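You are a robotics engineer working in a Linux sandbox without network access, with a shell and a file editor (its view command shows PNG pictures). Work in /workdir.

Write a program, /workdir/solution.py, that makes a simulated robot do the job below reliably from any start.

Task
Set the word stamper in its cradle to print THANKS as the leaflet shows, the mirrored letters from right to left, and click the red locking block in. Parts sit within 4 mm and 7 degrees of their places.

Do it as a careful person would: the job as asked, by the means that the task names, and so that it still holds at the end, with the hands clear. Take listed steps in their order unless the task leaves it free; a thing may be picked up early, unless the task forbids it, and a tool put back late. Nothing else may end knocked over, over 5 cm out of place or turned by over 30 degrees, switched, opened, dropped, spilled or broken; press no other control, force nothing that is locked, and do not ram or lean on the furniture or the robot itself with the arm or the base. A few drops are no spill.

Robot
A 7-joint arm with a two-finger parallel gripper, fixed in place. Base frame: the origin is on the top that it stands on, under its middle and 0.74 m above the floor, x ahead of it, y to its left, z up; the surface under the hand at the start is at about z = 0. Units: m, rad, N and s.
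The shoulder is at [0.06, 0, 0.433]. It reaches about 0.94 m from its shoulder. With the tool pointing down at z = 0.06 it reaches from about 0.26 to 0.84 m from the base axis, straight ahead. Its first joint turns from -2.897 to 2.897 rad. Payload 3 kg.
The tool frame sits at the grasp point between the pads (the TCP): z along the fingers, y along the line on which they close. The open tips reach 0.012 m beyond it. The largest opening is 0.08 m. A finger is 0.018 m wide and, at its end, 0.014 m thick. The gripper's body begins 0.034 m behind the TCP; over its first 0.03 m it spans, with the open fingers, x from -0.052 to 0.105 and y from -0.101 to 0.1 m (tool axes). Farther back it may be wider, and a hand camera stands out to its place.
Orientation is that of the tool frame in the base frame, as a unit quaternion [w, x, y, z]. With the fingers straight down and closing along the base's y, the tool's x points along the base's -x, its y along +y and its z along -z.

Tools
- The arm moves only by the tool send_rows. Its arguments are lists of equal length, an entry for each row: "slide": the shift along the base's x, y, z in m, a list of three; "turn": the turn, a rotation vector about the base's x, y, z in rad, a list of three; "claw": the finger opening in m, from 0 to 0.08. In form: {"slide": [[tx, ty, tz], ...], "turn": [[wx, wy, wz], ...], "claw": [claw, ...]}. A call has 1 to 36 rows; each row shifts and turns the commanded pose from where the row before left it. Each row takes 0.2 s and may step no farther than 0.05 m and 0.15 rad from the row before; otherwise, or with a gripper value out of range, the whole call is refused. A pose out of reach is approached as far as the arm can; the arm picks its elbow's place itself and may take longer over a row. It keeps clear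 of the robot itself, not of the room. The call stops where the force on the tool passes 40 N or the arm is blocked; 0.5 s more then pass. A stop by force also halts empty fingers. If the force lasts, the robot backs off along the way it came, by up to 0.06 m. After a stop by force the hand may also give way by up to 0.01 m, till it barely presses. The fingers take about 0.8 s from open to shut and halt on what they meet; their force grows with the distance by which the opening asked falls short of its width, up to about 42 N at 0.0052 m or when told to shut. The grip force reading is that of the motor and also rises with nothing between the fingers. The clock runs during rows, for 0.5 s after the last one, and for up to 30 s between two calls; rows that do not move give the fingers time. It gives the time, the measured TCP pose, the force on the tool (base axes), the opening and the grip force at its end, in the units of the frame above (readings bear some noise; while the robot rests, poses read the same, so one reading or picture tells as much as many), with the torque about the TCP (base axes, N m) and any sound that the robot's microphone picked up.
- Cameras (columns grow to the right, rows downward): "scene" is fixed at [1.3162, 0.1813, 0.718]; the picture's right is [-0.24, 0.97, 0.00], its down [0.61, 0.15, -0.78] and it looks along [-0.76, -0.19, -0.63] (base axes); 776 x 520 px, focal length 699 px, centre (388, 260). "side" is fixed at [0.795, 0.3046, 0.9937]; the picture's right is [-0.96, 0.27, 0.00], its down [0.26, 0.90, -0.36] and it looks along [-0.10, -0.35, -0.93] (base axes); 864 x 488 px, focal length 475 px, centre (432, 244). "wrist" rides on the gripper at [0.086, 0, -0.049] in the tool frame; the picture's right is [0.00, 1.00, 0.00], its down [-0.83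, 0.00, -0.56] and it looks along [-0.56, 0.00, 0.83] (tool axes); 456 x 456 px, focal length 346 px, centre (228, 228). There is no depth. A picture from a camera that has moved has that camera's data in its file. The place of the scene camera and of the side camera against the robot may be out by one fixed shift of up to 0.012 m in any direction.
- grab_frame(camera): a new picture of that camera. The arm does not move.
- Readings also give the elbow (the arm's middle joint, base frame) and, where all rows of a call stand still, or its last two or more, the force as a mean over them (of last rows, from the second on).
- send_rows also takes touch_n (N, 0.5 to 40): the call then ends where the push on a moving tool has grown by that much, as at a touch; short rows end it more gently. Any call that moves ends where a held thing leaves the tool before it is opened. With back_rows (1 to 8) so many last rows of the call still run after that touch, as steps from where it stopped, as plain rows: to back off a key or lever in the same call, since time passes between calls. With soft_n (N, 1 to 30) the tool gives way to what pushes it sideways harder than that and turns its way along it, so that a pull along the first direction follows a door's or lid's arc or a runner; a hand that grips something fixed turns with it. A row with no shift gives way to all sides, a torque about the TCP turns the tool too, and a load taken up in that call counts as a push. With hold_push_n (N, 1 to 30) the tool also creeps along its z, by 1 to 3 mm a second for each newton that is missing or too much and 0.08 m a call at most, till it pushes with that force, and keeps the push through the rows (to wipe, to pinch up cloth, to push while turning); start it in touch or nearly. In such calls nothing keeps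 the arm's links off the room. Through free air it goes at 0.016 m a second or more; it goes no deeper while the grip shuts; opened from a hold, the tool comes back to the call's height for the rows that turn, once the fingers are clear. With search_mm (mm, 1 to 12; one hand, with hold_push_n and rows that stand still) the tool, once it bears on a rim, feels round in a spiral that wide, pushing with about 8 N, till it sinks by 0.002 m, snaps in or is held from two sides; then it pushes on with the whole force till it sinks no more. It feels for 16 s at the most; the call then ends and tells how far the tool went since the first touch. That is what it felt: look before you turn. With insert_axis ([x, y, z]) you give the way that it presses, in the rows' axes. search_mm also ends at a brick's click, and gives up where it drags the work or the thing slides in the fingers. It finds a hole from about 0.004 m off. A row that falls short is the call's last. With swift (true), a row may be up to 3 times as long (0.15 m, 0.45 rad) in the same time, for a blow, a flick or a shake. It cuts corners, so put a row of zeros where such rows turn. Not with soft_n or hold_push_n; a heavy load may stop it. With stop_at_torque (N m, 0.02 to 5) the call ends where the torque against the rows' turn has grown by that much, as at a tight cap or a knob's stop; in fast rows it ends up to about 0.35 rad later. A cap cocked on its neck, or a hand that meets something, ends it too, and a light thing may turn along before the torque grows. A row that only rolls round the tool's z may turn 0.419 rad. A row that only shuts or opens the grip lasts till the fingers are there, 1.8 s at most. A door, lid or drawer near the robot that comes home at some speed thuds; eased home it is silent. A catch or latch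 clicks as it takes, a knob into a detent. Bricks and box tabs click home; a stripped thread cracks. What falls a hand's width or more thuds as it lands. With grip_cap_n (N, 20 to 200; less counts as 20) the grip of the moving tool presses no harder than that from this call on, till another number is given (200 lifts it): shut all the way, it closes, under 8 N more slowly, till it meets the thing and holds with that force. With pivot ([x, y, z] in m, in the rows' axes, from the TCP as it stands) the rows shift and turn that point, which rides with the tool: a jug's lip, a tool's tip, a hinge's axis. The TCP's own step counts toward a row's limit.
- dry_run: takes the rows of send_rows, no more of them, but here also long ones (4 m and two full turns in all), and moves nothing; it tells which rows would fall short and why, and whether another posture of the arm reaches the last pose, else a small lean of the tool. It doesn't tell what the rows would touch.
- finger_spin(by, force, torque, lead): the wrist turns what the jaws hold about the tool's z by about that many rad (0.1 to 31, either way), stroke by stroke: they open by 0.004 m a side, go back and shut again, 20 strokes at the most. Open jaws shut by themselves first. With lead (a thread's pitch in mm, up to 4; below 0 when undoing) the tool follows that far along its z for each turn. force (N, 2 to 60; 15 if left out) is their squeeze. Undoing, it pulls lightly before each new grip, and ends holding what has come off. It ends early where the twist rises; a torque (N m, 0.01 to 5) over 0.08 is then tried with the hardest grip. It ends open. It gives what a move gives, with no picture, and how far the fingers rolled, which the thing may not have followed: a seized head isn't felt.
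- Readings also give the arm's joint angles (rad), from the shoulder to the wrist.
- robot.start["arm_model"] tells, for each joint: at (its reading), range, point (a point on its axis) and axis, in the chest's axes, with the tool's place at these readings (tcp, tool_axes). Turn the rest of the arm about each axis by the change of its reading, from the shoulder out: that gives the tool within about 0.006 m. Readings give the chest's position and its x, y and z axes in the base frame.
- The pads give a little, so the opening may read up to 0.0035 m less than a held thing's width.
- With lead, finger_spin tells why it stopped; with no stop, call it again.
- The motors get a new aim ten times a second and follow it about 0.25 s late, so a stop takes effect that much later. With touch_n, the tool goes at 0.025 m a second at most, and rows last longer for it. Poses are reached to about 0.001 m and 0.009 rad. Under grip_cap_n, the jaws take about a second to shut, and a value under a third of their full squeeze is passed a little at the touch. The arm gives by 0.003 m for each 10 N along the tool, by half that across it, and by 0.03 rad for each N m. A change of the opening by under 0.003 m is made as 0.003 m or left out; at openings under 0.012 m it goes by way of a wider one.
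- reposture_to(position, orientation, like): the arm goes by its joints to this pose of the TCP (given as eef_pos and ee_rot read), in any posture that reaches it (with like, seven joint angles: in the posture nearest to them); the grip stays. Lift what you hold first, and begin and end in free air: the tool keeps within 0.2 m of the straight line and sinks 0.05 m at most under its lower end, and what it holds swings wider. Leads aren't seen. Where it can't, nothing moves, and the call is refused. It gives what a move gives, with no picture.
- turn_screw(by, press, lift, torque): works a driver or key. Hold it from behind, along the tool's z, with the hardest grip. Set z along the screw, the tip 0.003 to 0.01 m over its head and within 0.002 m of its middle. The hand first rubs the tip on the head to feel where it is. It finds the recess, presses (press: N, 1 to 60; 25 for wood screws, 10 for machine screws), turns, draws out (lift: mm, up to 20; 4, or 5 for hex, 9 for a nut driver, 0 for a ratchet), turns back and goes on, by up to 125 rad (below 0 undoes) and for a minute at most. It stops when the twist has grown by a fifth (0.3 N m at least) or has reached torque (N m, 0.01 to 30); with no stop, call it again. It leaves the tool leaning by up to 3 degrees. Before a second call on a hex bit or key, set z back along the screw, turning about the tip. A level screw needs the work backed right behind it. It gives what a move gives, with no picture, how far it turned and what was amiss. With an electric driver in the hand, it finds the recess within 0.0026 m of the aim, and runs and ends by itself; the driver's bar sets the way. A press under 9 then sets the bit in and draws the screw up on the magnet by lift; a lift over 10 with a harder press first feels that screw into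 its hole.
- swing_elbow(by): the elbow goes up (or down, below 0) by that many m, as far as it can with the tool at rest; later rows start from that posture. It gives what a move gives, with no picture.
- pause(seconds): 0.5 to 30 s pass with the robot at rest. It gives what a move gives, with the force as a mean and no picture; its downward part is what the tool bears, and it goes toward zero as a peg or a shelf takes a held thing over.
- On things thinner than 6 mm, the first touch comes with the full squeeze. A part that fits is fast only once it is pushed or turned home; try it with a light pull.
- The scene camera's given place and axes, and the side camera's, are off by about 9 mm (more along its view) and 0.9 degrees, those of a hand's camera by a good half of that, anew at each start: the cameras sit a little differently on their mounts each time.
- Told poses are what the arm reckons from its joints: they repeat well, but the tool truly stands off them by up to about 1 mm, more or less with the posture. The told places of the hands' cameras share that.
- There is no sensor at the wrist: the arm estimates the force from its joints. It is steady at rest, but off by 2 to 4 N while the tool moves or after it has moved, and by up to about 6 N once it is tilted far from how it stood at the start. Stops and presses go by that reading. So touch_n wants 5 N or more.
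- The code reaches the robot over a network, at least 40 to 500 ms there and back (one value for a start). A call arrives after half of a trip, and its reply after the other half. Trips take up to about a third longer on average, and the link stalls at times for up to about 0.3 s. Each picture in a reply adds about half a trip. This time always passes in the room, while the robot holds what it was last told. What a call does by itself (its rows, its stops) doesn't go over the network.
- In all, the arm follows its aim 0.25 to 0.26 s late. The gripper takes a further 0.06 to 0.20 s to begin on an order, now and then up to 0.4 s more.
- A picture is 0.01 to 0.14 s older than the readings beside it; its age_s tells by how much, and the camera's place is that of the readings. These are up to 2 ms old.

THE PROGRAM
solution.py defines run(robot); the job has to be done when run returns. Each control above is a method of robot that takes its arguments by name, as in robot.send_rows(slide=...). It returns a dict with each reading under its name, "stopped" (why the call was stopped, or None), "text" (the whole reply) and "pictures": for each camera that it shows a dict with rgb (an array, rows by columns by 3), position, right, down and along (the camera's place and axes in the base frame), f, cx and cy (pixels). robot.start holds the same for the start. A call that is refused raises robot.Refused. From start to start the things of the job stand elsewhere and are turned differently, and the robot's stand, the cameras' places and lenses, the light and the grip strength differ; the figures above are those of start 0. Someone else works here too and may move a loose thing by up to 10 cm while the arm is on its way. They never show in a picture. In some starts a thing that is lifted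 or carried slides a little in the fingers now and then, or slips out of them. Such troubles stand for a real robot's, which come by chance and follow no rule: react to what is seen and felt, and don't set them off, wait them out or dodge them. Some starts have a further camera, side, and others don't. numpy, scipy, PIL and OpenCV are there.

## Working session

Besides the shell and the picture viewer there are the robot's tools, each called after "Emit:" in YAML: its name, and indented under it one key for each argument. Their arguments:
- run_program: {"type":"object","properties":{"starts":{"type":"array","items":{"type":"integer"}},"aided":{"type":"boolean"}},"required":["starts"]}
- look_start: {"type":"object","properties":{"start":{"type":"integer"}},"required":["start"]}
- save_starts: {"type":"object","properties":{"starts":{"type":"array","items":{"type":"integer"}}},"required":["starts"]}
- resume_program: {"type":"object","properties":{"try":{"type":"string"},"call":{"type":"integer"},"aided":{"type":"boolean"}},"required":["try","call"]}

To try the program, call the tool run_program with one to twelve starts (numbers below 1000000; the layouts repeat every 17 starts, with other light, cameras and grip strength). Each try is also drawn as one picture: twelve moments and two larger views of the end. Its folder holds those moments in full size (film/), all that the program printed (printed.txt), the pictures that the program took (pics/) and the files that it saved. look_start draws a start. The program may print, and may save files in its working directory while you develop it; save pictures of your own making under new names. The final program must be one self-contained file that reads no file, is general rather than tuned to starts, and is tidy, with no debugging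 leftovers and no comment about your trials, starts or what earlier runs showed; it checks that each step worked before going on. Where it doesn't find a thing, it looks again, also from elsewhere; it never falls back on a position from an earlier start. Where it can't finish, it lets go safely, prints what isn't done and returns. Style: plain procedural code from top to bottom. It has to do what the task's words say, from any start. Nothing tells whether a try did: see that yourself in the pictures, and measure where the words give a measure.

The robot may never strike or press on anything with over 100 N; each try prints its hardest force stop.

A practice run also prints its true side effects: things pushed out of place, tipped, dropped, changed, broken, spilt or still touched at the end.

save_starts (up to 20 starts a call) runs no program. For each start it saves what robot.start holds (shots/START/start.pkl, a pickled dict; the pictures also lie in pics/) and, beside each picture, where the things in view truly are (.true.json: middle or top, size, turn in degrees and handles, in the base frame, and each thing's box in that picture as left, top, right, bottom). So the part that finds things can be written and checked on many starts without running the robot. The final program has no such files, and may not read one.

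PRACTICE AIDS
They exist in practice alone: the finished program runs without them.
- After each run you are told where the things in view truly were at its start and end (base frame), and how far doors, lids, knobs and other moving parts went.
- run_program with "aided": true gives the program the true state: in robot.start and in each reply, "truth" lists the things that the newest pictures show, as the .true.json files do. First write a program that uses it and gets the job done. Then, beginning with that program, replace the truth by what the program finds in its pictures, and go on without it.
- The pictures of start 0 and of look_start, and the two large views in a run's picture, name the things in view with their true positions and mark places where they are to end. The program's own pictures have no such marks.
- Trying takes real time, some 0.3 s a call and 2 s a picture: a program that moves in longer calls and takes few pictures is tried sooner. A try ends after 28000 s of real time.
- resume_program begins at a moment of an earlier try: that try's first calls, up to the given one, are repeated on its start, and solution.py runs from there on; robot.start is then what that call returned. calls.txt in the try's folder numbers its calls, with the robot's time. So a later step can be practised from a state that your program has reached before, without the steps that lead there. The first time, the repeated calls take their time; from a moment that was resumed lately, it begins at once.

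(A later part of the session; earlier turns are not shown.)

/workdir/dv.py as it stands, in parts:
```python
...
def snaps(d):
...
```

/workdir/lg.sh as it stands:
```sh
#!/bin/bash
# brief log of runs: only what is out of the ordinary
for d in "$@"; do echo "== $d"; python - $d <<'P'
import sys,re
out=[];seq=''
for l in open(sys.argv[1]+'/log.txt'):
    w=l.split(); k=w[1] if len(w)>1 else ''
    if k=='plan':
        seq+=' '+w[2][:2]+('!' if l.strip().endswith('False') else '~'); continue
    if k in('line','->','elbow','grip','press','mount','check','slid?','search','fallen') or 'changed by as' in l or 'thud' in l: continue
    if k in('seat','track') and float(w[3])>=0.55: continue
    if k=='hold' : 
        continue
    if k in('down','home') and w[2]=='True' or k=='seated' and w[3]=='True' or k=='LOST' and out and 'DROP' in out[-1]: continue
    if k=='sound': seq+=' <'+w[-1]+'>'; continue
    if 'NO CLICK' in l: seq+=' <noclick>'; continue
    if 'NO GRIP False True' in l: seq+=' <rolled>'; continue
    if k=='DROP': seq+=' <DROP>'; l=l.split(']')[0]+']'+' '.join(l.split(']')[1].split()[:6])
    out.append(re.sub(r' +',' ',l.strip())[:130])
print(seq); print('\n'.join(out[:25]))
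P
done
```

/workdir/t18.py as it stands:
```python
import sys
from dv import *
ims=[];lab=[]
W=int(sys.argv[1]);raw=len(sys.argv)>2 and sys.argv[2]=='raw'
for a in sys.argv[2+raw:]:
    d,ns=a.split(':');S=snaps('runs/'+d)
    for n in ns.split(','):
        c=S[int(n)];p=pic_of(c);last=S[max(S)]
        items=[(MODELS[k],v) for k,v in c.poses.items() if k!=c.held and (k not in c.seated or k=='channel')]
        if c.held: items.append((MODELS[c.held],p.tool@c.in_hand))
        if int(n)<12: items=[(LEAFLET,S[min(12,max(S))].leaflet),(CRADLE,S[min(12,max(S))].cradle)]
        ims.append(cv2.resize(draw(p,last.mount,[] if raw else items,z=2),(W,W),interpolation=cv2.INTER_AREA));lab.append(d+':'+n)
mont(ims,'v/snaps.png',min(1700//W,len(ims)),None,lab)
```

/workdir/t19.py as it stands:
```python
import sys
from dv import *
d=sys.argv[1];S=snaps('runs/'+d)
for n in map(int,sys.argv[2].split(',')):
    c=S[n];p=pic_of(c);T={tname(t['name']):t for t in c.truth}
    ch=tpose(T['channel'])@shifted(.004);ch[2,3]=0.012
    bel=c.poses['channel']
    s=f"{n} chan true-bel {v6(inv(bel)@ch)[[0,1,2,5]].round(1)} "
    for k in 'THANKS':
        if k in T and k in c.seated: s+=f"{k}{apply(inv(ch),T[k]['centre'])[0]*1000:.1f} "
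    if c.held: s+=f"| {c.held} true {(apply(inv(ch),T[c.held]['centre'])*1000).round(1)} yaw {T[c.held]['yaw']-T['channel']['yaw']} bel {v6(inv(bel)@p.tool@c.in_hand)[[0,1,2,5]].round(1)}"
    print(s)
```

Emit:
run_program:
  starts: [10,7,5,6,8,11]
  aided: true

```text
start 10: the program ran to its end; ended at 1055 s after 626 calls; force stops 0; side effects: none; picture: runs/014_start10/film.png
truly, at the start (base frame, m): stamper channel middle [0.658, 0.591, 0.022], turned -32.0 degrees; letter t block middle [0.463, 0.121, 0.014], turned -75.0 degrees; letter h block middle [0.395, 0.207, 0.014], turned -99.0 degrees; letter a block middle [0.687, 0.296, 0.014], turned 54.0 degrees; letter n block middle [0.422, 0.038, 0.014], turned 72.0 degrees; letter k block middle [0.304, 0.373, 0.014], turned 115.0 degrees; letter s block middle [0.583, 0.267, 0.014], turned 76.0 degrees; locking block middle [0.724, 0.325, 0.008], turned 120.0 degrees; letter y block middle [0.339, 0.156, 0.014], turned 50.0 degrees; letter r block middle [0.343, 0.067, 0.014], turned -130.0 degrees; stamper cradle middle [0.527, 0.322, 0.015], turned -135.0 degrees; stamper leaflet middle [0.755, 0.121, 0.133], turned -138.0 degrees
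truly, at the end (base frame, m): stamper channel middle [0.529, 0.324, 0.034], turned -135.0 degrees; letter t block middle [0.485, 0.279, 0.06], turned -135.0 degrees; letter h block middle [0.499, 0.293, 0.06], turned 45.0 degrees; letter a block middle [0.513, 0.307, 0.06], turned -135.0 degrees; letter n block middle [0.527, 0.322, 0.06], turned -135.0 degrees; letter k block middle [0.541, 0.336, 0.06], turned -135.0 degrees; letter s block middle [0.555, 0.351, 0.06], turned -135.0 degrees; locking block middle [0.569, 0.364, 0.058], turned -134.0 degrees; stamper cradle middle [0.526, 0.322, 0.015], turned -135.0 degrees; letter y block middle [0.339, 0.156, 0.014], turned 50.0 degrees; stamper leaflet middle [0.755, 0.121, 0.133], turned -138.0 degrees; letter e block middle [0.739, 0.449, 0.014], turned -135.0 degrees; letter r block middle [0.343, 0.067, 0.014], turned -130.0 degrees
Done: the stamper is set to print THANKS and the locking block has clicked in.

start 7: the program ran to its end; ended at 942 s after 621 calls; force stops 0; side effects: none; picture: runs/014_start7/film.png
truly, at the start (base frame, m): stamper channel middle [0.264, -0.638, 0.022], turned 11.0 degrees; letter t block middle [0.145, -0.574, 0.014], turned -70.0 degrees; letter h block middle [0.364, -0.353, 0.014], turned -4.0 degrees; letter a block middle [0.53, -0.518, 0.014], turned -123.0 degrees; letter n block middle [0.174, -0.244, 0.014], turned -41.0 degrees; letter k block middle [0.381, -0.264, 0.014], turned -111.0 degrees; letter s block middle [0.165, -0.528, 0.014], turned -41.0 degrees; locking block middle [0.436, -0.629, 0.008], turned -159.0 degrees; letter y block middle [0.191, -0.304, 0.014], turned -40.0 degrees; stamper cradle middle [0.357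, -0.491, 0.015], turned 135.0 degrees; letter r block middle [0.103, -0.308, 0.014], turned 140.0 degrees
truly, at the end (base frame, m): stamper channel middle [0.36, -0.494, 0.034], turned 135.0 degrees; letter t block middle [0.316, -0.449, 0.06], turned 135.0 degrees; letter h block middle [0.33, -0.463, 0.06], turned 135.0 degrees; letter a block middle [0.344, -0.477, 0.06], turned 135.0 degrees; letter n block middle [0.358, -0.492, 0.06], turned 135.0 degrees; letter k block middle [0.372, -0.506, 0.06], turned 135.0 degrees; letter s block middle [0.386, -0.521, 0.063], turned 135.0 degrees; locking block middle [0.401, -0.534, 0.058], turned 135.0 degrees; letter r block middle [0.103, -0.308, 0.014], turned 140.0 degrees; letter y block middle [0.191, -0.304, 0.014], turned -40.0 degrees
Not done, since the letter S was not found. Not in place: letter S

start 5: the program ran to its end; ended at 1086 s after 663 calls; force stops 0; side effects: none; picture: runs/014_start5/film.png
truly, at the start (base frame, m): stamper channel middle [0.597, 0.617, 0.022], turned 20.0 degrees; letter t block middle [0.436, 0.251, 0.014], turned -47.0 degrees; letter h block middle [0.508, 0.231, 0.014], turned -82.0 degrees; letter a block middle [0.649, 0.449, 0.014], turned 112.0 degrees; letter n block middle [0.375, 0.086, 0.014], turned -83.0 degrees; letter k block middle [0.539, 0.279, 0.014], turned 117.0 degrees; letter s block middle [0.615, 0.301, 0.014], turned -15.0 degrees; locking block middle [0.709, 0.357, 0.008], turned -43.0 degrees; stamper leaflet middle [0.68, 0.085, 0.133], turned -128.0 degrees; letter r block middle [0.343, 0.138, 0.014], turned -130.0 degrees; letter y block middle [0.339, 0.226, 0.014], turned 50.0 degrees; stamper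 cradle middle [0.527, 0.393, 0.015], turned -135.0 degrees
truly, at the end (base frame, m): stamper channel middle [0.529, 0.395, 0.034], turned -135.0 degrees; letter t block middle [0.485, 0.35, 0.06], turned -135.0 degrees; letter h block middle [0.499, 0.365, 0.06], turned 45.0 degrees; letter a block middle [0.513, 0.379, 0.06], turned -135.0 degrees; letter n block middle [0.527, 0.393, 0.06], turned 45.0 degrees; letter k block middle [0.542, 0.407, 0.06], turned -135.0 degrees; letter s block middle [0.563, 0.428, 0.063], turned -135.0 degrees; locking block middle [0.404, 0.48, 0.012], turned 54.0 degrees; letter r block middle [0.343, 0.138, 0.014], turned -130.0 degrees; stamper leaflet middle [0.68, 0.085, 0.133], turned -128.0 degrees; letter y block middle [0.339, 0.226, 0.014], turned 50.0 degrees
Not done, since the letter S was not found. Not in place: letter S, locking block

start 6: the program ran to its end; ended at 660 s after 415 calls; force stops 0; side effects: none; picture: runs/014_start6/film.png
truly, at the start (base frame, m): stamper channel middle [0.792, 0.025, 0.022], turned 91.0 degrees; letter t block middle [0.513, -0.187, 0.014], turned -80.0 degrees; letter h block middle [0.575, 0.011, 0.014], turned -46.0 degrees; letter a block middle [0.754, -0.252, 0.014], turned -38.0 degrees; letter n block middle [0.485, -0.06, 0.014], turned -174.0 degrees; letter k block middle [0.44, -0.028, 0.014], turned -138.0 degrees; letter s block middle [0.62, -0.203, 0.014], turned 105.0 degrees; locking block middle [0.797, -0.171, 0.008], turned 145.0 degrees; letter y block middle [0.4, -0.08, 0.014], turned 5.0 degrees; letter r block middle [0.34, -0.145, 0.014], turned -175.0 degrees; stamper cradle middle [0.65, -0.095, 0.015],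 turned 180.0 degrees
truly, at the end (base frame, m): stamper channel middle [0.653, -0.095, 0.034], turned -180.0 degrees; letter t block middle [0.59, -0.095, 0.06], turned -180.0 degrees; letter h block middle [0.61, -0.095, 0.06], turned 0.0 degrees; letter a block middle [0.63, -0.095, 0.06], turned -180.0 degrees; letter n block middle [0.65, -0.095, 0.06], turned 0.0 degrees; letter k block middle [0.67, -0.095, 0.06], turned -180.0 degrees; letter s block middle [0.69, -0.095, 0.06], turned -180.0 degrees; locking block middle [0.71, -0.094, 0.058], turned -179.0 degrees; stamper cradle middle [0.65, -0.095, 0.015], turned 180.0 degrees; letter e block middle [0.89, -0.155, 0.014], turned 180.0 degrees; letter y block middle [0.4, -0.08, 0.014], turned 5.0 degrees; stamper leaflet middle [0.656, -0.432, 0.133], turned 178.0 degrees; letter r block middle [0.34, -0.145, 0.014], turned -175.0 degrees
Done: the stamper is set to print THANKS and the locking block has clicked in.

start 8: the program ran to its end; ended at 1536 s after 1036 calls; force stops 1, the hardest at 69 N; side effects: none; picture: runs/014_start8/film.png
truly, at the start (base frame, m): stamper channel middle [0.854, -0.043, 0.022], turned -135.0 degrees; letter t block middle [0.388, -0.219, 0.014], turned -109.0 degrees; letter h block middle [0.472, 0.039, 0.014], turned 157.0 degrees; letter a block middle [0.755, -0.148, 0.014], turned -150.0 degrees; letter n block middle [0.479, -0.176, 0.014], turned 159.0 degrees; letter k block middle [0.555, 0.026, 0.014], turned -169.0 degrees; letter s block middle [0.624, -0.172, 0.014], turned -160.0 degrees; locking block middle [0.705, -0.237, 0.008], turned 124.0 degrees; letter y block middle [0.35, -0.08, 0.014], turned 5.0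 degrees; stamper cradle middle [0.6, -0.095, 0.015], turned -180.0 degrees; letter r block middle [0.29, -0.145, 0.014], turned -175.0 degrees; stamper leaflet middle [0.58, -0.397, 0.133], turned 172.0 degrees
truly, at the end (base frame, m): stamper channel middle [0.603, -0.096, 0.034], turned -180.0 degrees; letter t block middle [0.54, -0.096, 0.06], turned -180.0 degrees; letter h block middle [0.56, -0.096, 0.06], turned 0.0 degrees; letter a block middle [0.58, -0.096, 0.06], turned -180.0 degrees; letter n block middle [0.6, -0.096, 0.06], turned 0.0 degrees; letter k block middle [0.62, -0.095, 0.06], turned -180.0 degrees; letter s block middle [0.64, -0.095, 0.06], turned 0.0 degrees; locking block middle [0.66, -0.096, 0.058], turned 0.0 degrees; stamper cradle middle [0.6, -0.095, 0.015], turned 180.0 degrees; letter e block middle [0.84, -0.155, 0.014], turned -180.0 degrees; stamper leaflet middle [0.58, -0.397, 0.133], turned 172.0 degrees; letter y block middle [0.35, -0.08, 0.014], turned 5.0 degrees; letter r block middle [0.29, -0.145, 0.014], turned -175.0 degrees
Done: the stamper is set to print THANKS and the locking block has clicked in.

start 11: the program ran to its end; ended at 587 s after 418 calls; force stops 0; side effects: none; picture: runs/014_start11/film.png
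truly, at the start (base frame, m): stamper channel middle [0.685, 0.058, 0.022], turned -147.0 degrees; letter t block middle [0.382, -0.228, 0.014], turned 18.0 degrees; letter h block middle [0.405, -0.077, 0.014], turned 27.0 degrees; letter a block middle [0.664, -0.118, 0.014], turned 159.0 degrees; letter n block middle [0.293, -0.131, 0.014], turned 43.0 degrees; letter k block middle [0.409, -0.012, 0.014], turned 101.0 degrees; letter s block middle [0.485, -0.212, 0.014], turned -141.0 degrees; locking block middle [0.545, -0.185, 0.008], turned -26.0 degrees; stamper leaflet middle [0.61, -0.383, 0.133], turned 174.0 degrees; stamper cradle middle [0.55, -0.095, 0.015], turned 180.0 degrees; letter y block middle [0.3, -0.08, 0.014], turned 5.0 degrees; letter r block middle [0.24, -0.145, 0.014], turned -175.0 degrees
truly, at the end (base frame, m): stamper channel middle [0.553, -0.094, 0.034], turned -180.0 degrees; letter t block middle [0.49, -0.094, 0.06], turned -180.0 degrees; letter h block middle [0.51, -0.095, 0.06], turned -180.0 degrees; letter a block middle [0.53, -0.095, 0.06], turned -180.0 degrees; letter n block middle [0.55, -0.095, 0.06], turned -180.0 degrees; letter k block middle [0.57, -0.095, 0.06], turned -180.0 degrees; letter s block middle [0.59, -0.095, 0.06], turned 0.0 degrees; locking block middle [0.61, -0.094, 0.058], turned -179.0 degrees; stamper cradle middle [0.55, -0.095, 0.015], turned 180.0 degrees; letter y block middle [0.3, -0.08, 0.014], turned 5.0 degrees; stamper leaflet middle [0.61, -0.383, 0.133], turned 174.0 degrees; letter e block middle [0.79, -0.155, 0.014], turned 180.0 degrees; letter r block middle [0.24, -0.145, 0.014], turned -175.0 degrees
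Done: the stamper is set to print THANKS and the locking block has clicked in.
```

```bash
cd /workdir; sed -i "s/'search','fallen')/'search','fallen','learn','leaflet')/" lg.sh; ./lg.sh runs/014_start{10,7,5,6,8,11}
```

```text
== runs/014_start10
 ch~ ch! T! H! A~ A! N! K! S~ S! <DROP> S~ S! <DROP> S~ S~ S! lo~ lo! <noclick> lo~ lo~ lo~ lo! <snap>
[19] seat cradle 0.54 [ 0.1 0. -0. -0. 0. -0. ]
[20] seat cradle 0.23 [-1.2 -0.1 -0. -0. 0. 0. ]
[22] seat cradle 0.33 [-2. -0.2 -0. 0. 0. 0.2]
[23] seat cradle 0.53 [-0.5 -0.1 -0. 0. 0. 0. ]
[24] seat cradle 0.51 [ 0.3 0.2 -0. -0. 0. -0. ]
[66]DROP S [ 543.7 372.9 109.7
[78]DROP S [503.4 411.9 102.3 179.6
[106] down False [ 0.9 0.6 9.9 0. 0.1 -0. ] [0.5, 2.3, -0.3]
[108] down False [ 1.3 0. 9.6 -0.1 -0.2 -0. ] [0.9, 1.6, 0.6]
[110] down False [ 0.1 1.3 9.9 0.2 -0.1 -0.1] [0.8, 0.5, 0.7]
[130] home False [-0.1 -0.1 0.4 -0.1 0.1 0.2] [1.7, 1.5, 2.2]
[131] END 1054.9
== runs/014_start7
 ch! T~ T! H~ H! A! N~ N! K! S! lo~ lo~ <rolled> lo~ lo! <noclick> lo~ lo~ lo~ lo! <snap> S~
[16] down False [-0.5 0.1 12.4 0.1 0.1 0.1] [-0.5, 0.2, -0.1]
[16] home False [-0.3 0.2 11.8 0. -0.1 0.1] [0.6, 0.7, 0.3]
[18] seat cradle 0.54 [-0.2 0.5 0. -0. -0. 0.1]
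[18] down False [-0.2 0.2 16.7 -0.1 0.1 -0.1] [0.9, -0.3, 1.3]
[84] down False [ 1. -1. 9.2 -0.2 0.2 0.2] [-0.5, 1.1, 3.4]
[86] down False [ 1.2 -0.5 9.1 -0.2 -0.3 -0.1] [0.5, 1.1, 2.1]
[88] down False [0.7 1.8 9.5 0.3 0.2 0.2] [1.8, 0.7, 2.4]
[90] down False [ 1. -1.5 9.1 0.1 0.1 -0.2] [-0.8, 0.5, 2.2]
[92] down False [ 2. -0.2 8.8 0. -0.1 -0.1] [-0.6, 0.6, 2.3]
[115] NOT SEATED {'S'}
[116] track S 0.36 [ 8. -0.4 -0. 0.1 0. 9.7]
[116] LOST S
[132] END 942.4
== runs/014_start5
 ch! T! H! A! N! K! <DROP> K~ K~ <DROP> K~ K! K! S! lo~ lo~ lo! <noclick> lo~ lo~ lo~ lo! S~
[15] seat cradle 0.0 [-0. 0. 0. -0. 0. 0.]
[22] home False [ 0.2 0.5 0.9 0.1 -0.2 -0.1] [0.9, -1.1, 2.9]
[35] seated channel False [ 0.1 0.4 -0.3 0. 0. 0.3]
[45]DROP K [546.8 367.6 115.1 179.
[58]DROP K [395. 485. 31.8 145.2
[74] seated channel False [ 1.2 0.7 -0.3 0. 0. -0. ]
[81] seated channel False [ 1.1 0.7 -0.3 0. 0. 0. ]
[95] down False [-0.4 0. 10.3 0. 0.1 -0.1] [0.9, 0.2, 2.4]
[97] down False [ 0.6 0.2 10.2 -0. -0. -0.1] [0.8, 1.7, 1.2]
[99] down False [ 0.5 0.8 10.1 0. 0.1 0.2] [1.6, 0.2, 2.1]
[101] down False [ 0.6 -1.1 10.1 -0.4 -0.3 -0. ] [1.2, 2.2, 2.2]
[128] seated channel False [ 0.9 0.6 -0.3 0. 0. -0.1]
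[130] NOT SEATED {'S'}
[131] track S 0.47 [ 5.1 0. -0. 0. 0. 6.6]
[131] LOST S
[147] END 1085.6
== runs/014_start6
 ch! <DROP> ch! T! T! H! A! N! K~ <DROP> K~ K! S! lo~ lo~ lo! <snap>
[14]DROP channel [778.4 15.8 90.8 116.1
[21] seated channel False [ 0.4 -0.4 -0.2 -0. -0. 0. ]
[29] seated channel False [ 0.7 -0.1 -0.1 0. -0. 0.1]
[36] seated channel False [ 1. -0. -0.3 -0. 0. 0.4]
[42] home False [ 0.9 -0.6 1.1 -0. 0. 0.1] [-0.1, 0.2, -1.3]
[43] seated channel False [ 1.1 -0. -0.3 0. 0. 0.4]
[50] seated channel False [ 1. -0. -0.3 0. 0. 0.5]
[54]DROP K [ 439.7 -27.2 41.7
[65] seated channel False [ 1.1 -0.1 -0.3 0. 0. 0.4]
[72] seated channel False [ 1.1 -0.3 -0.3 0. 0. 0.6]
[87] seated lock False [ 0. 0. 0. -0. 0. -0.]
[87] seated channel False [ 1. -0.2 -0.4 0. 0. 0.6]
[88] END 659.7
== runs/014_start8
 ch! T! H! A~ A! N~ <DROP> N~ N! K! K! S~ S! lo~ <DROP> lo~ lo! <noclick> lo~ lo~ <DROP> lo~ lo! <rolled> lo~ lo! <noclick> lo~ lo~ <DROP> lo~ lo! S~ S! <DROP> S~ S! lo! <DROP> lo~ lo! <noclick> lo~ <DROP> lo~ lo! <rolled> lo~ <DROP> lo~ lo! <snap>
[16] down False [-1. -0.4 5.4 -0.1 0.3 0.1] [-0.3, -0.9, 0.5]
[16] home False [-0.6 -0.3 5.5 -0.1 0.3 0.1] [-0.3, -1.1, 0.0]
[19] seated channel False [ 0.5 -0.2 -0.2 -0.1 -0. 0.4]
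[26] seated channel False [ 0.7 -0.1 -0.3 -0. -0. 0.7]
[33] seated channel False [ 0.7 0. -0.3 -0. 0. 0.8]
[44] seated channel False [ 1. 0. -0.3 -0. 0. 0.8]
[48]DROP N [ 579.9 -126.2 114.7
[59] seated channel False [ 1.1 0.2 -0.3 -0. 0. 0.6]
[62] track K 0.0 [ 0. -0. 0. 0. 0. 0.]
[62] LOST K
[69] seated channel False [ 1.1 0.5 -0.3 -0. 0. 0.4]
[80] seated channel False [ 1.1 0.6 -0.3 -0. -0. 0.4]
[84]DROP lock [673.4 8.2 90.1 -21.
[103]DROP lock [ 648.6 74. 36.2
[127]DROP lock [ 646.8 74.9 89.7
[138] down False [ 1. 0.6 10.1 0.1 0.1 0.2] [1.4, 0.4, 4.2]
[140] down False [-0.3 1.5 10.2 0.2 -0. -0.5] [0.3, 0.1, 3.4]
[142] down False [ 0.9 -1. 10.4 -0.1 -0.1 -0.1] [-0.9, -0.4, 3.8]
[144] down False [ 2. 0.8 10.2 -0. -0.5 -0.1] [2.3, 1.1, 1.5]
[148] seated channel False [ 1.2 0.7 -0.3 0. -0. 0.2]
[150] NOT SEATED {'S'}
[157]DROP S [ 699.6 -52.9 101.4
[168] seated channel False [ 1.1 0.7 -0.3 0. -0. 0.1]
[172]DROP lock [ 655.6 18. 115.6
[182] down False [-0. 0.4 10. 0.2 0. 0. ] [1.5, 1.8, 2.3]
== runs/014_start11
 ch! T~ T! H! A! A~ A! N~ N! K! S~ S! lo~ lo~ <rolled> lo~ lo! <snap>
[15] seat cradle 0.0 [ 0. 0. 0. -0. 0. -0.]
[16] seat cradle 0.0 [ 0. 0. 0. -0. 0. -0.]
[34] track A 0.12 [ 6.1 0.8 0. -0. -0. 19.7]
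[34] LOST A
[87] END 586.8
```

```bash
cd /workdir; python t19.py 014_start10 104,105,106,107,108,109,110,111,112,129,130; python t19.py 014_start7 83,84,85,86,88,90,92,94,113,114,115; python t19.py 014_start5 94,95,97,99,101,103,126,127,128; grep -E '^\[(10[5-9]|11[0-2])\]' runs/014_start10/log.txt | cut -c1-130
```

```text
104 chan true-bel [ 0.9 -1.2 -0.4 -0.3] T58.9 H39.1 A19.3 N-0.5 K-21.0 S-40.8 
105 chan true-bel [ 0.9 -1.2 -0.4 -0.3] T58.9 H39.1 A19.3 N-0.5 K-21.0 S-40.8 | lock true [-66.2   0.   87. ] yaw 0.0 bel [-65.    0.3  88.4  -0.3]
106 chan true-bel [ 0.1 -1.6 -0.8 -0. ] T58.9 H39.1 A19.3 N-0.5 K-21.0 S-40.8 | lock true [-65.5   0.7  59. ] yaw 0.0 bel [-64.8   0.6  61.6  -0.1]
107 chan true-bel [-0.9 -0.9 -0.8 -0. ] T59.6 H39.8 A20.0 N-0.5 K-20.3 S-40.8 | lock true [-58.4   0.7  85. ] yaw 0.0 bel [-59.7   1.1  86.9  -0.1]
108 chan true-bel [-0.5 -1.1 -0.8 -0.1] T59.6 H39.8 A20.0 N-0.5 K-20.3 S-40.8 | lock true [-64.1   0.7  60. ] yaw 0.0 bel [-64.4   0.8  61.6  -0.1]
109 chan true-bel [ 0.1 -1.8 -0.8 -0.1] T58.9 H39.1 A19.3 N-0.5 K-22.4 S-45.0 | lock true [-59.2   1.4  86. ] yaw 0.0 bel [-59.2   0.6  86.8  -0.1]
110 chan true-bel [ 0.3 -1.6 -0.8 -0.1] T58.9 H39.1 A19.3 N-0.5 K-22.4 S-45.0 | lock true [-64.8   1.4  61. ] yaw 0.0 bel [-65.1   1.5  61.8  -0.1]
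111 chan true-bel [ 0.1 -1.8 -0.8 -0.1] T58.9 H39.1 A19.3 N-0.5 K-20.3 S-41.5 | lock true [-59.9   2.1  85. ] yaw 0.0 bel [-59.7   1.6  86.7  -0.1]
112 chan true-bel [ 0.4 -1.6 -0.7 -0.1] T58.9 H39.1 A19.3 N-0.5 K-20.3 S-41.5 | lock true [-64.1  -0.7  60. ] yaw 0.0 bel [-64.2  -1.1  61.5  -0.1]
129 chan true-bel [ 0.  -1.5 -0.8  0.9] T58.9 H39.1 A18.6 N-1.2 K-21.0 S-45.7 | lock true [-64.1   1.8  87. ] yaw -1.0 bel [-65.2   0.4  87.7  -0.4]
130 chan true-bel [ 0.3 -0.9 -0.7  0.3] T58.9 H39.1 A18.6 N-1.2 K-21.0 S-45.7 | lock true [-64.8   1.1  62. ] yaw 0.0 bel [-65.1   0.7  61.8   0.3]
83 chan true-bel [-0.9  0.3 -0.7 -0.2] T58.9 H39.1 A18.6 N-1.2 K-22.4 S-42.2 | lock true [-65.5  -0.7  86. ] yaw 0.0 bel [-65.5  -0.   86.4  -0.2]
84 chan true-bel [-0.9 -0.4 -0.9 -0.3] T58.9 H39.1 A18.6 N-1.2 K-22.4 S-42.2 | lock true [-64.8   0.   62. ] yaw 0.0 bel [-64.7  -0.5  61.6   0.2]
85 chan true-bel [-0.8 -1.4 -0.9 -1.2] T58.9 H39.1 A18.6 N-1.2 K-21.7 S-42.2 | lock true [-60.6  -0.   86. ] yaw 1.0 bel [-59.8  -0.3  86.6   0.3]
86 chan true-bel [-0.6 -0.2 -1.  -0.3] T58.9 H39.1 A18.6 N-1.2 K-21.7 S-42.2 | lock true [-66.2  -0.   61. ] yaw 0.0 bel [-65.3   0.   61.5  -0.1]
88 chan true-bel [-0.8 -0.3 -0.9 -0.3] T58.9 H39.1 A18.6 N-1.2 K-21.0 S-40.8 | lock true [-66.2   1.4  61. ] yaw 0.0 bel [-65.7   1.5  61.6  -0.1]
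90 chan true-bel [-0.9 -0.3 -1.  -0.3] T58.9 H39.1 A19.3 N-1.2 K-21.0 S-41.5 | lock true [-65.5  -0.7  61. ] yaw 0.0 bel [-65.4  -1.5  61.1  -0.1]
92 chan true-bel [-0.7 -0.2 -1.  -0.3] T58.9 H39.1 A18.6 N-1.2 K-21.0 S-41.5 | lock true [-65.5   0.7  61. ] yaw 0.0 bel [-64.6   0.4  61.4   0.2]
94 chan true-bel [-0.7 -0.3 -1.  -0.2] T58.9 H39.1 A19.3 N-0.5 K-21.0 S-44.3 | lock true [-65.5   0.7  61. ] yaw 0.0 bel [-64.8   0.1  61.4   0.3]
113 chan true-bel [-1.2  1.  -0.9 -0.3] T58.9 H39.1 A19.3 N-1.2 K-21.0 S-41.5 
114 chan true-bel [-0.9  0.7 -0.7 -0.2] T58.9 H39.1 A19.3 N-1.2 K-21.0 S-41.5 
115 chan true-bel [-0.2  0.5 -1.2 -0.3] T58.9 H39.1 A19.3 N-1.2 K-21.0 S-41.5 
94 chan true-bel [-0.   0.1  1.  -0.1] T58.9 H39.1 A19.3 N-0.5 K-20.3 S-40.1 | lock true [-64.8   0.   85. ] yaw 1.0 bel [-64.6   0.2  86.1   0. ]
95 chan true-bel [-0.8 -0.3  0.6 -0.1] T58.9 H39.1 A19.3 N-0.5 K-20.3 S-40.1 | lock true [-64.1   0.7  60. ] yaw 1.0 bel [-65.    0.6  61.    0. ]
97 chan true-bel [-0.9 -0.2  0.6 -0.3] T58.9 H39.1 A19.3 N-0.5 K-21.0 S-42.9 | lock true [-62.7   0.7  61. ] yaw 1.0 bel [-64.1   0.1  61.7  -0.1]
99 chan true-bel [-0.3  0.7  0.5 -0.1] T58.2 H38.4 A18.6 N-1.2 K-22.4 S-43.6 | lock true [-63.4   0.   60. ] yaw 1.0 bel [-63.8   0.6  61.    0. ]
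101 chan true-bel [-0.2  0.6  0.6 -0.1] T58.9 H38.4 A18.6 N-1.2 K-21.0 S-42.9 | lock true [-64.1  -0.7  60. ] yaw 0.0 bel [-64.5  -0.6  61.   -0.5]
103 chan true-bel [-0.2  0.6  0.6 -0.1] T58.9 H38.4 A18.6 N-1.2 K-21.0 S-41.5 | lock true [-63.4   0.   61. ] yaw 1.0 bel [-63.8   0.   61.6   0.1]
126 chan true-bel [-0.6  0.2  0.5 -0. ] T58.9 H38.4 A18.6 N-1.2 K-21.7 S-51.4 | lock true [-63.4  -0.   85. ] yaw 0.0 bel [-63.5  -0.2  85.8   0.1]
127 chan true-bel [-0.7  0.4  0.6 -0. ] T58.9 H38.4 A18.6 N-1.2 K-21.7 S-51.4 | lock true [  25.7 -148.5   30. ] yaw 189.0 bel [  25.3 -148.5   31.7 -170.7]
128 chan true-bel [-0.7  0.4  0.6 -0. ] T58.9 H38.4 A18.6 N-1.2 K-21.7 S-51.4 
[105] hold lock 0.94 [ 0.1 -0.1 -0.1 -0.   0.   0. ]
[105] seat channel 0.88 True [ 0.8  0.4  0.4 -0.   0.  -0.2]
[106] hold lock 0.23 [-0.  -0.1 -0.1  0.   0.  -0. ]
[106]    slid? 0.96 [ 0.9  0.   1.7 -0.   0.1  0. ]
[106] seat channel 0.95 True [ 0.3 -0.1 -0.   0.  -0.   0. ]
[106]    line [-0.4  0.2 -0.4 -0.1  0.3  0. ]
[106] short stopped in row 5: the force on the tool changed by as much as was aske [-0.4  0.6 -7.9 -0.   0.1  0. ] [0.5, 2.3, -0.3
[106] down False [ 0.9  0.6  9.9  0.   0.1 -0. ] [0.5, 2.3, -0.3]
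[107] hold lock 0.96 [-0.1  0.  -0.  -0.  -0.   0. ]
[107] seat channel 0.88 True [-0.3  0.3 -0.  -0.   0.   0. ]
[108] hold lock 0.96 [-0.1  0.  -0.  -0.  -0.   0. ]
[108] seat channel 0.9 True [ 0.1 -0.   0.   0.  -0.   0. ]
[108]    line [ 0.2 -0.2 -0.3  0.1 -0.2  0. ]
[108] short stopped in row 4: the force on the tool changed by as much as was aske [ 0.2  0.1 -7.6  0.1 -0.2  0. ] [0.9, 1.6, 0.6]
[108] down False [ 1.3  0.   9.6 -0.1 -0.2 -0. ] [0.9, 1.6, 0.6]
[109] hold lock 0.96 [-0.1  0.  -0.1 -0.  -0.   0. ]
[109] seat channel 0.9 True [-0.3 -0.2 -0.   0.   0.   0. ]
[110] hold lock 0.97 [-0.1  0.  -0.  -0.  -0.   0. ]
[110] seat channel 0.93 True [ 0.3  0.2  0.  -0.  -0.   0. ]
[110]    line [ 0.1  0.1  0.  -0.2  0.3  0.1]
[110] short stopped in row 5: the force on the tool changed by as much as was aske [ 0.7  0.3 -7.9 -0.2 -0.1  0.1] [0.8, 0.5, 0.7]
[110] down False [ 0.1  1.3  9.9  0.2 -0.1 -0.1] [0.8, 0.5, 0.7]
[111] hold lock 0.96 [-0.1  0.  -0.  -0.  -0.   0. ]
[111] seat channel 0.88 True [-0.3 -0.2 -0.   0.   0.  -0. ]
[112] hold lock 0.97 [-0.1  0.  -0.1 -0.  -0.   0. ]
[112] seat channel 0.92 True [ 0.3 -0.   0.  -0.  -0.   0. ]
[112]    line [-0.5 -0.1 -0.1  0.1  0.3  0.1]
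[112] down True [ 1.1 -0.9  2.2 -0.1  0.3 -0.1] [1.0, 0.3, 0.4]
[112] home True [ 1.2 -0.9 -0.   0.   0.1 -0.1] [1.0, 0.6, 3.8]
[112] press [ 0.2  0.1  0.1  0.2 -0.3 -0.1] [-0.4, -0.6, 7.0]
[112] press [ 0.5  0.1  0.1  0.2 -0.3 -0. ] [-1.2, -1.2, 10.3]
[112] press [ 0.6  0.   0.1  0.1 -0.2 -0.1] [0.3, -1.1, 13.2]
[112] press [ 0.8 -0.2  0.1  0.1 -0.2 -0.1] [0.0, -1.3, 15.1]
[112] press [ 1.2 -0.2  0.2  0.1  0.  -0.1] [0.5, -0.4, 18.2]
[112] press [ 1.4 -0.1  0.3  0.3  0.1 -0.1] [0.7, 0.4, 19.9]
[112] press [ 1.7 -0.   0.6  0.1  0.3 -0.1] [1.0, 1.6, 22.9]
[112] press [ 1.3 -0.   0.5  0.2  0.7  0. ] [3.0, 3.0, 24.3]
[112] press [1.5 0.1 0.7 0.2 0.7 0. ] [2.6, 2.8, 27.7]
[112] press [1.3 0.2 0.7 0.2 0.8 0. ] [2.6, 3.9, 29.2]
[112] press [0.5 0.1 1.7 0.1 0.9 0. ] [3.7, 4.0, 31.5]
```

```bash
cd /workdir; python t18.py 400 014_start10:106,112 014_start7:84,94,113,115 014_start5:95,128
```

```text
(no output)
```

View /workdir/v/snaps.png

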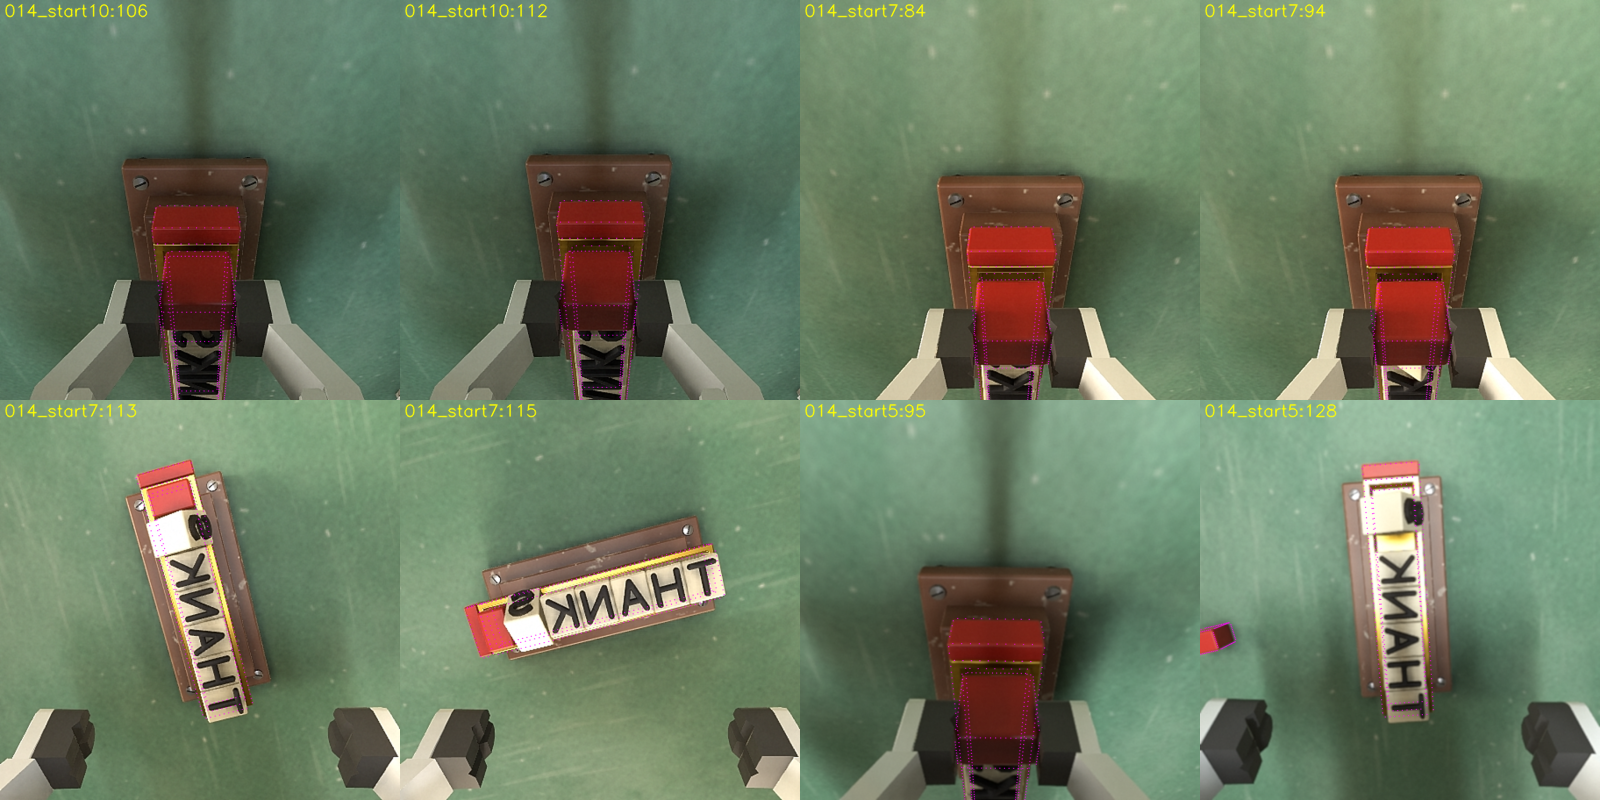

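```bash
cd /workdir; tail -32 runs/014_start11/calls.txt | cut -c1-170; tail -22 runs/014_start11/log.txt | cut -c1-120; grep -n '^\[9[45]\]' runs/014_start5/log.txt | cut -c1-120; python - <<'E'
import json
for l in open('/workdir/runs/014_start5/snaps.jsonl'):
    s=json.loads(l)
    if s['n'] in (94,95): print(s['n'],s['time'])
E
```

```text
387 547.6 s dry_run
388 547.7 s grab_frame
389 549.8 s send_rows
390 549.8 s grab_frame
391 551.9 s send_rows
392 553.0 s send_rows
393 553.1 s grab_frame
394 554.6 s send_rows
395 554.7 s dry_run
396 562.5 s send_rows
397 564.2 s send_rows
398 564.3 s grab_frame
399 565.5 s send_rows
400 567.1 s send_rows
401 567.1 s grab_frame
402 568.2 s send_rows
403 569.2 s send_rows
404 570.9 s send_rows
405 572.1 s send_rows
406 573.1 s send_rows
407 574.1 s send_rows
408 575.0 s send_rows
409 576.2 s send_rows
410 578.0 s send_rows
411 579.4 s send_rows
412 581.0 s send_rows
413 582.1 s send_rows
414 582.2 s dry_run
415 584.6 s send_rows
416 585.5 s swing_elbow
417 585.5 s grab_frame
418 586.8 s send_rows
[86] seat channel 0.76 True [ 0.2  0.7 -0.   0.   0.   0.5]
[86]    line [ 0.4  0.5 -0.7  0.2  0.1 -0.1]
[86]    line [-0.  -0.3  0.4  0.1  0.2 -0.2]
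[86] down True [ 0.  -0.2  1.8  0.3 -0.1  0.1] [3.0, 0.4, 1.2]
[86] home True [ 0.1  0.1  0.8  0.3 -0.   0.1] [2.6, 0.2, 4.3]
[86] press [ 0.1 -0.2  0.1 -0.   0.  -0. ] [1.5, 0.5, 7.9]
[86] press [ 0.2  0.1  0.1 -0.   0.1  0. ] [1.6, 1.4, 10.1]
[86] sound heard: snap
[86] press [1.8 0.1 0.9 0.1 0.2 0. ] [5.8, 1.3, 10.5]
[86] elbow [0.119, 0.422, -0.426, 2.641, -0.532, -0.387, -2.644] 584.6
[86]    -> [0.119, 0.422, -0.426, 2.641, -0.532, -0.386, -2.644] 585.5 [ 0.3 -0.1 -0.   0.1 -0.1 -0. ] None
[87] seat cradle 0.81 [-0.1  0.   0.   0.  -0.   0. ]
[87] seat channel 0.87 True [-0.8 -1.  -0.3 -0.  -0.  -0.4]
[87]    check K K 0.92 [0. 1.]
[87]    check A A 0.89 [0. 1.]
[87]    check N N 0.92 [0. 1.]
[87]    check T T 0.93 [ 0. -0.]
[87]    check H H 0.88 [0. 1.]
[87]    check S S 0.9 [0. 1.]
[87]    seated channel True [ 1.1 -0.4 -0.2  0.  -0.   0.3]
[87]    seated lock True [ 0.  0.  0.  0.  0. -0.]
[87] END 586.8
254:[94] hold lock 0.86 [-0.1 -0.1  0.1 -0.  -0.   0. ]
255:[94] seat channel 0.84 True [ 0.8  0.3  0.4 -0.   0.  -0. ]
256:[95] hold lock 0.85 [ 0.1 -0.2 -0.  -0.  -0.  -0. ]
257:[95] seat channel 0.81 True [ 0.1  0.5  0.1  0.  -0.   0.7]
258:[95]    line [ 0.4  0.2  0.4 -0.   0.1  0.1]
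259:[95] short stopped in row 6: the force on the tool changed by as much as was aske [ 0.9  0.  -8.3 -0.   0.1  0.1] [0
260:[95] down False [-0.4  0.  10.3  0.   0.1 -0.1] [0.9, 0.2, 2.4]
94 None
95 None
```

```bash
cd /workdir; cat > callof.sh <<'E'
#!/bin/bash
# call number of the n-th picture
grep grab_frame runs/$1/calls.txt | sed -n "$2p"
E
chmod +x callof.sh; ./callof.sh 014_start5 95; ./callof.sh 014_start7 84; ./callof.sh 014_start10 106; cp solution.py solution_dbg.py; cat > solution.py <<'E'
import numpy as np
from scipy.spatial.transform import Rotation
def run(robot):
    r=robot.start
    R=Rotation.from_quat(np.roll(r['ee_rot'],-1)).as_matrix()
    ex,ey=-R[:,0],R[:,1]; ex[2]=ey[2]=0; ez=np.array([0,0,1.])
    p0=np.array(r['eef_pos']); aim=p0.copy()
    loc=lambda r:np.round([(np.array(r['eef_pos'])-p0)@e*1000 for e in (ex,ey,ez)],1)
    def go(x,y,z,n=1,**k):
        nonlocal aim
        g=p0+(ex*x+ey*y+ez*z)/1000
        d=(g-aim)/n; rows=[d.tolist()]*n+([] if k else [[0,0,0]])
        r=robot.send_rows(slide=rows,turn=[[0,0,0]]*len(rows),claw=[0.0]*len(rows),**k)
        now=np.array(r['eef_pos'])
        aim=now if r['stopped'] else g if k else (g+now)/2
        return r
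    for x in (2.5,3.5,4.2):
        out=f'x {x}: '
        for y in (0,-0.4,0.4,-0.8,0.8,-1.3,1.3):
            go(x,y,-2.5);a=go(x,y,-2.5)
            b=go(x,y,-9,n=7,touch_n=5)
            out+=f"\n   {loc(a)} -> {loc(b)} {'STOP' if b['stopped'] else 'in'} {b['wrist_force']}"
            l=loc(b);go(l[0]-0.3,l[1],-2.5,n=3)
        print(out)
E
```

```text
427 711.5 s grab_frame
400 616.3 s grab_frame
482 825.9 s grab_frame
```

Emit:
resume_program:
  try: "runs/014_start5"
  call: 427

```text
start 5: the program ran to its end; ended at 834 s after 84 calls; force stops 0; side effects: st lock is still touched; picture: runs/015_start5/film.png
truly, at the start (base frame, m): stamper channel middle [0.597, 0.617, 0.022], turned 20.0 degrees; letter t block middle [0.436, 0.251, 0.014], turned -47.0 degrees; letter h block middle [0.508, 0.231, 0.014], turned -82.0 degrees; letter a block middle [0.649, 0.449, 0.014], turned 112.0 degrees; letter n block middle [0.375, 0.086, 0.014], turned -83.0 degrees; letter k block middle [0.539, 0.279, 0.014], turned 117.0 degrees; letter s block middle [0.615, 0.301, 0.014], turned -15.0 degrees; locking block middle [0.709, 0.357, 0.008], turned -43.0 degrees; stamper leaflet middle [0.68, 0.085, 0.133], turned -128.0 degrees; letter r block middle [0.343, 0.138, 0.014], turned -130.0 degrees; letter y block middle [0.339, 0.226, 0.014], turned 50.0 degrees; stamper cradle middle [0.527, 0.393, 0.015], turned -135.0 degrees
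truly, at the end (base frame, m): stamper channel middle [0.53, 0.395, 0.034], turned -135.0 degrees; letter t block middle [0.485, 0.35, 0.06], turned -135.0 degrees; letter h block middle [0.5, 0.364, 0.06], turned 45.0 degrees; letter a block middle [0.514, 0.378, 0.06], turned -135.0 degrees; letter n block middle [0.528, 0.393, 0.06], turned 45.0 degrees; letter k block middle [0.542, 0.407, 0.06], turned -135.0 degrees; letter s block middle [0.556, 0.421, 0.06], turned -135.0 degrees; locking block middle [0.57, 0.433, 0.07], turned -135.0 degrees; stamper cradle middle [0.527, 0.393, 0.015], turned -135.0 degrees; letter e block middle [0.739, 0.52, 0.014], turned -135.0 degrees; letter y block middle [0.339, 0.226, 0.014], turned 50.0 degrees; stamper leaflet middle [0.68, 0.085, 0.133], turned -128.0 degrees; letter r block middle [0.343, 0.138, 0.014], turned -130.0 degrees
x 2.5: 
   [ 2.1 -0.3 -2.6] -> [ 2.3 -0.6 -5. ] STOP [0.6, 0.2, 2.2]
   [ 2.3 -0.4 -2. ] -> [ 2.  -0.3 -5. ] STOP [0.3, -0.1, 0.6]
   [ 2.9  0.6 -2.8] -> [ 2.1  0.1 -4.9] STOP [0.3, -0.8, 2.2]
   [ 2.8 -0.4 -2. ] -> [ 1.6 -1.1 -4.9] STOP [1.1, -1.4, 1.0]
   [ 2.4  0.8 -2.8] -> [ 2.3  0.9 -4.9] STOP [0.8, -0.1, 2.4]
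   [ 2.4 -1.1 -2.4] -> [ 2.2 -1.1 -4.8] STOP [0.2, -0.2, 2.2]
   [ 2.5  1.  -3. ] -> [ 2.   1.  -4.8] STOP [-0.2, -0.4, 1.6]
x 3.5: 
   [ 3.7  0.1 -3.3] -> [ 3.3  0.2 -4.9] STOP [-0.3, -0.1, 3.0]
   [ 3.5 -0.4 -2. ] -> [ 2.5 -0.6 -5. ] STOP [-0.9, 0.4, 1.5]
   [ 3.9  0.6 -2.1] -> [ 3.7  0.6 -4.8] STOP [0.3, -1.5, 2.1]
   [ 3.9 -1.1 -2.2] -> [ 3.4 -0.9 -8.7] in [2.2, -1.6, 2.3]
   [ 2.9  0.8 -2.1] -> [ 2.8  0.8 -4.9] STOP [0.7, -0.2, 1.1]
   [ 3.8 -1.3 -2.5] -> [ 3.2 -1.1 -4.9] STOP [0.8, -0.8, 1.8]
   [ 3.6  1.2 -2.2] -> [ 3.   1.5 -5. ] STOP [-0.6, -0.7, 0.8]
x 4.2: 
   [ 4.2 -0.4 -2.1] -> [ 4.2 -0.5 -9.5] in [1.3, -1.4, 1.5]
   [ 4.2 -0.4 -2.7] -> [ 4.  -0.2 -8.6] in [0.4, -0.6, 2.3]
   [ 4.1 -0.3 -2.2] -> [ 3.5  0.3 -5. ] STOP [-0.1, -0.5, 0.9]
   [ 4.5 -0.6 -2.4] -> [ 4.5 -0.4 -8.3] in [0.5, 0.3, 0.4]
   [ 4.2  0.6 -2.8] -> [ 3.9  0.8 -4.8] STOP [0.2, -0.4, 0.5]
   [ 4.2 -1.  -2.8] -> [ 4.  -1.3 -5.2] STOP [0.9, -0.9, 1.4]
   [ 3.8  1.3 -2.5] -> [ 3.8  1.  -4.9] STOP [0.4, -0.5, 3.5]
```

```bash
cd /workdir; cp solution_dbg.py solution.py; for s in 7 8 10; do grep -E '^\[(1[4-9]|2[0-4])\]' runs/014_start$s/log.txt | grep -E 'learn ch|cradle|down|home|hold ch|short' | cut -c1-150 | sed 's/stopped in row.*aske//' | head -19; echo; done; python t18.py 400 014_start7:15,16,18 014_start8:16 014_start10:19,20 014_start8:19,20; grep -n -B3 -A3 'force on the tool passe\|blocked\|past 40' runs/014_start8/log.txt | cut -c1-200 | head -20
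```

```text
[14] learn channel [np.float64(0.73), np.float64(0.73)] [-0.73]
[15] hold channel 0.9 [ 0.   0.   0.1 -0.   0.1  0. ]
[15] seat cradle 0.75 [ 0.1  0.6 -0.   0.  -0.   0.1]
[16] hold channel 0.89 [ 0.   0.   0.  -0.   0.1  0. ]
[16] seat cradle 0.65 [ 0.2  0.7  0.  -0.  -0.  -0.2]
[16] short  [ -0.5  -0.  -10.4   0.1  -0.1  -0.1] [-0.5, 0.2, -0.1] [-1.105, 0.7
[16] down False [-0.5  0.1 12.4  0.1  0.1  0.1] [-0.5, 0.2, -0.1]
[16] short  [  0.1  -0.3 -12.6  -0.1   0.1  -0. ] [0.6, 0.7, 0.3] [-1.103, 0.764
[16] home False [-0.3  0.2 11.8  0.  -0.1  0.1] [0.6, 0.7, 0.3]
[17] hold channel 0.19 [-0.1 -0.1  0.1 -0.   0.1 -0.1]
[17] seat cradle 0.67 [ 0.  -0.7  0.   0.  -0.   0.1]
[18] hold channel 0.75 [-0. -0. -0.  0. -0.  0.]
[18] seat cradle 0.54 [-0.2  0.5  0.  -0.  -0.   0.1]
[18] short  [ -1.7  -0.3 -14.6  -0.1  -0.1   0.1] [0.9, -0.3, 1.3] [-1.129, 0.74
[18] down False [-0.2  0.2 16.7 -0.1  0.1 -0.1] [0.9, -0.3, 1.3]
[19] hold channel 0.73 [-0.   0.  -0.1  0.   0.  -0. ]
[19] seat cradle 0.65 [-0.3 -0.4 -0.   0.   0.  -0.1]
[20] hold channel 0.73 [-0.   0.  -0.1  0.   0.1 -0. ]
[20] seat cradle 0.56 [ 0.5  0.8 -0.  -0.  -0.  -0.3]

[14] learn channel [np.float64(0.9), np.float64(0.9)] [0.02]
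[15] hold channel 0.82 [-0.1  0.   0.1  0.   0.1  0. ]
[15] seat cradle 0.78 [-0.4  0.2 -0.   0.   0.   0. ]
[16] hold channel 0.82 [-0.1  0.   0.1  0.   0.1  0. ]
[16] seat cradle 0.71 [ 0.1 -0.3 -0.   0.   0.  -0.1]
[16] short stopped in row 10: the force on the tool changed by as much as was ask [-1.4  0.3 -3.2 -0.1 -0.3 -0.1] [-0.3, -0.9, 0.5] [-0.04, 0.761, -0.
[16] down False [-1.  -0.4  5.4 -0.1  0.3  0.1] [-0.3, -0.9, 0.5]
[16] short  [-0.7 -0.1 -6.3  0.  -0.   0. ] [-0.3, -1.1, 0.0] [-0.042, 0.759, -0
[16] home False [-0.6 -0.3  5.5 -0.1  0.3  0.1] [-0.3, -1.1, 0.0]
[17] hold channel 0.12 [-0.1  0.2 -0.2  0.   0.  -0.1]
[17] seat cradle 0.73 [-0.2  0.3 -0.   0.   0.  -0. ]
[18] hold channel 0.79 [-0. -0. -0.  0.  0.  0.]
[18] seat cradle 0.67 [ 0.4 -0.2 -0.   0.   0.   0. ]
[18] down True [ 0.   0.3  1.5  0.  -0.2 -0. ] [-0.7, -2.5, 1.6]
[18] home True [-0.3  0.3  0.   0.  -0.1 -0. ] [-1.3, -1.2, 7.0]
[19] seat cradle 0.87 [-0.5 -0.1 -0.   0.   0.   0. ]
[20] seat cradle 0.86 [ 0.7  0.2 -0.  -0.  -0.   0. ]

[14] learn channel [np.float64(0.73), np.float64(0.49)] [0.355]
[15] hold channel 0.75 [-0.  0.  0.  0. -0. -0.]
[18] learn channel [np.float64(0.79), np.float64(0.79)] [0.232]
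[19] hold channel 0.86 [ 0.  0.  0.  0.  0. -0.]
[19] seat cradle 0.54 [ 0.1  0.  -0.  -0.   0.  -0. ]
[20] hold channel 0.87 [ 0. -0.  0.  0.  0.  0.]
[20] seat cradle 0.23 [-1.2 -0.1 -0.  -0.   0.   0. ]
[21] hold channel 0.87 [ 0.  0.  0.  0.  0. -0.]
[21] seat cradle 0.72 [ 0.4  0.1 -0.   0.   0.   0. ]
[22] hold channel 0.87 [ 0. -0.  0.  0.  0.  0.]
[22] seat cradle 0.33 [-2.  -0.2 -0.   0.   0.   0.2]
[23] hold channel 0.87 [ 0. -0.  0.  0.  0. -0.]
[23] seat cradle 0.53 [-0.5 -0.1 -0.   0.   0.   0. ]
[24] hold channel 0.86 [ 0. -0.  0.  0.  0.  0.]
[24] seat cradle 0.51 [ 0.3  0.2 -0.  -0.   0.  -0. ]
[24] down True [-1.3 -0.2  1.7  0.1 -0.  -0. ] [0.3, 1.7, -1.8]
[24] home True [-1.5 -0.1 -0.9  0.1 -0.  -0. ] [-0.4, 1.2, -1.6]

305-[102] learn lock [np.float64(0.86), np.float64(0.86)] [-0.001]
306-[103] hold lock 0.8 [ 0.1 -0.   0.  -0.   0.   0. ]
307-[103]    slid? 0.82 [ 0.3 -0.  -0.2 -0.   1.2  0. ]
308:[103] DROP lock [ 648.6   74.    36.2   11.7 -179.5   -0. ] 734.1 0.0 stopped in row 4: the force on the tool passed its limit at 
309-[103] LOST lock
310-[104] search lock [0.648 0.074 0.012] {'lock'} [array([0.829, 0.212, 0.013])]
311-[104] plan lock [ 0.14  0.59  0.02 -0.84  0.02  1.55] 0.03 [0.13 0.6  0.02 0.   0.56 3.14]
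```

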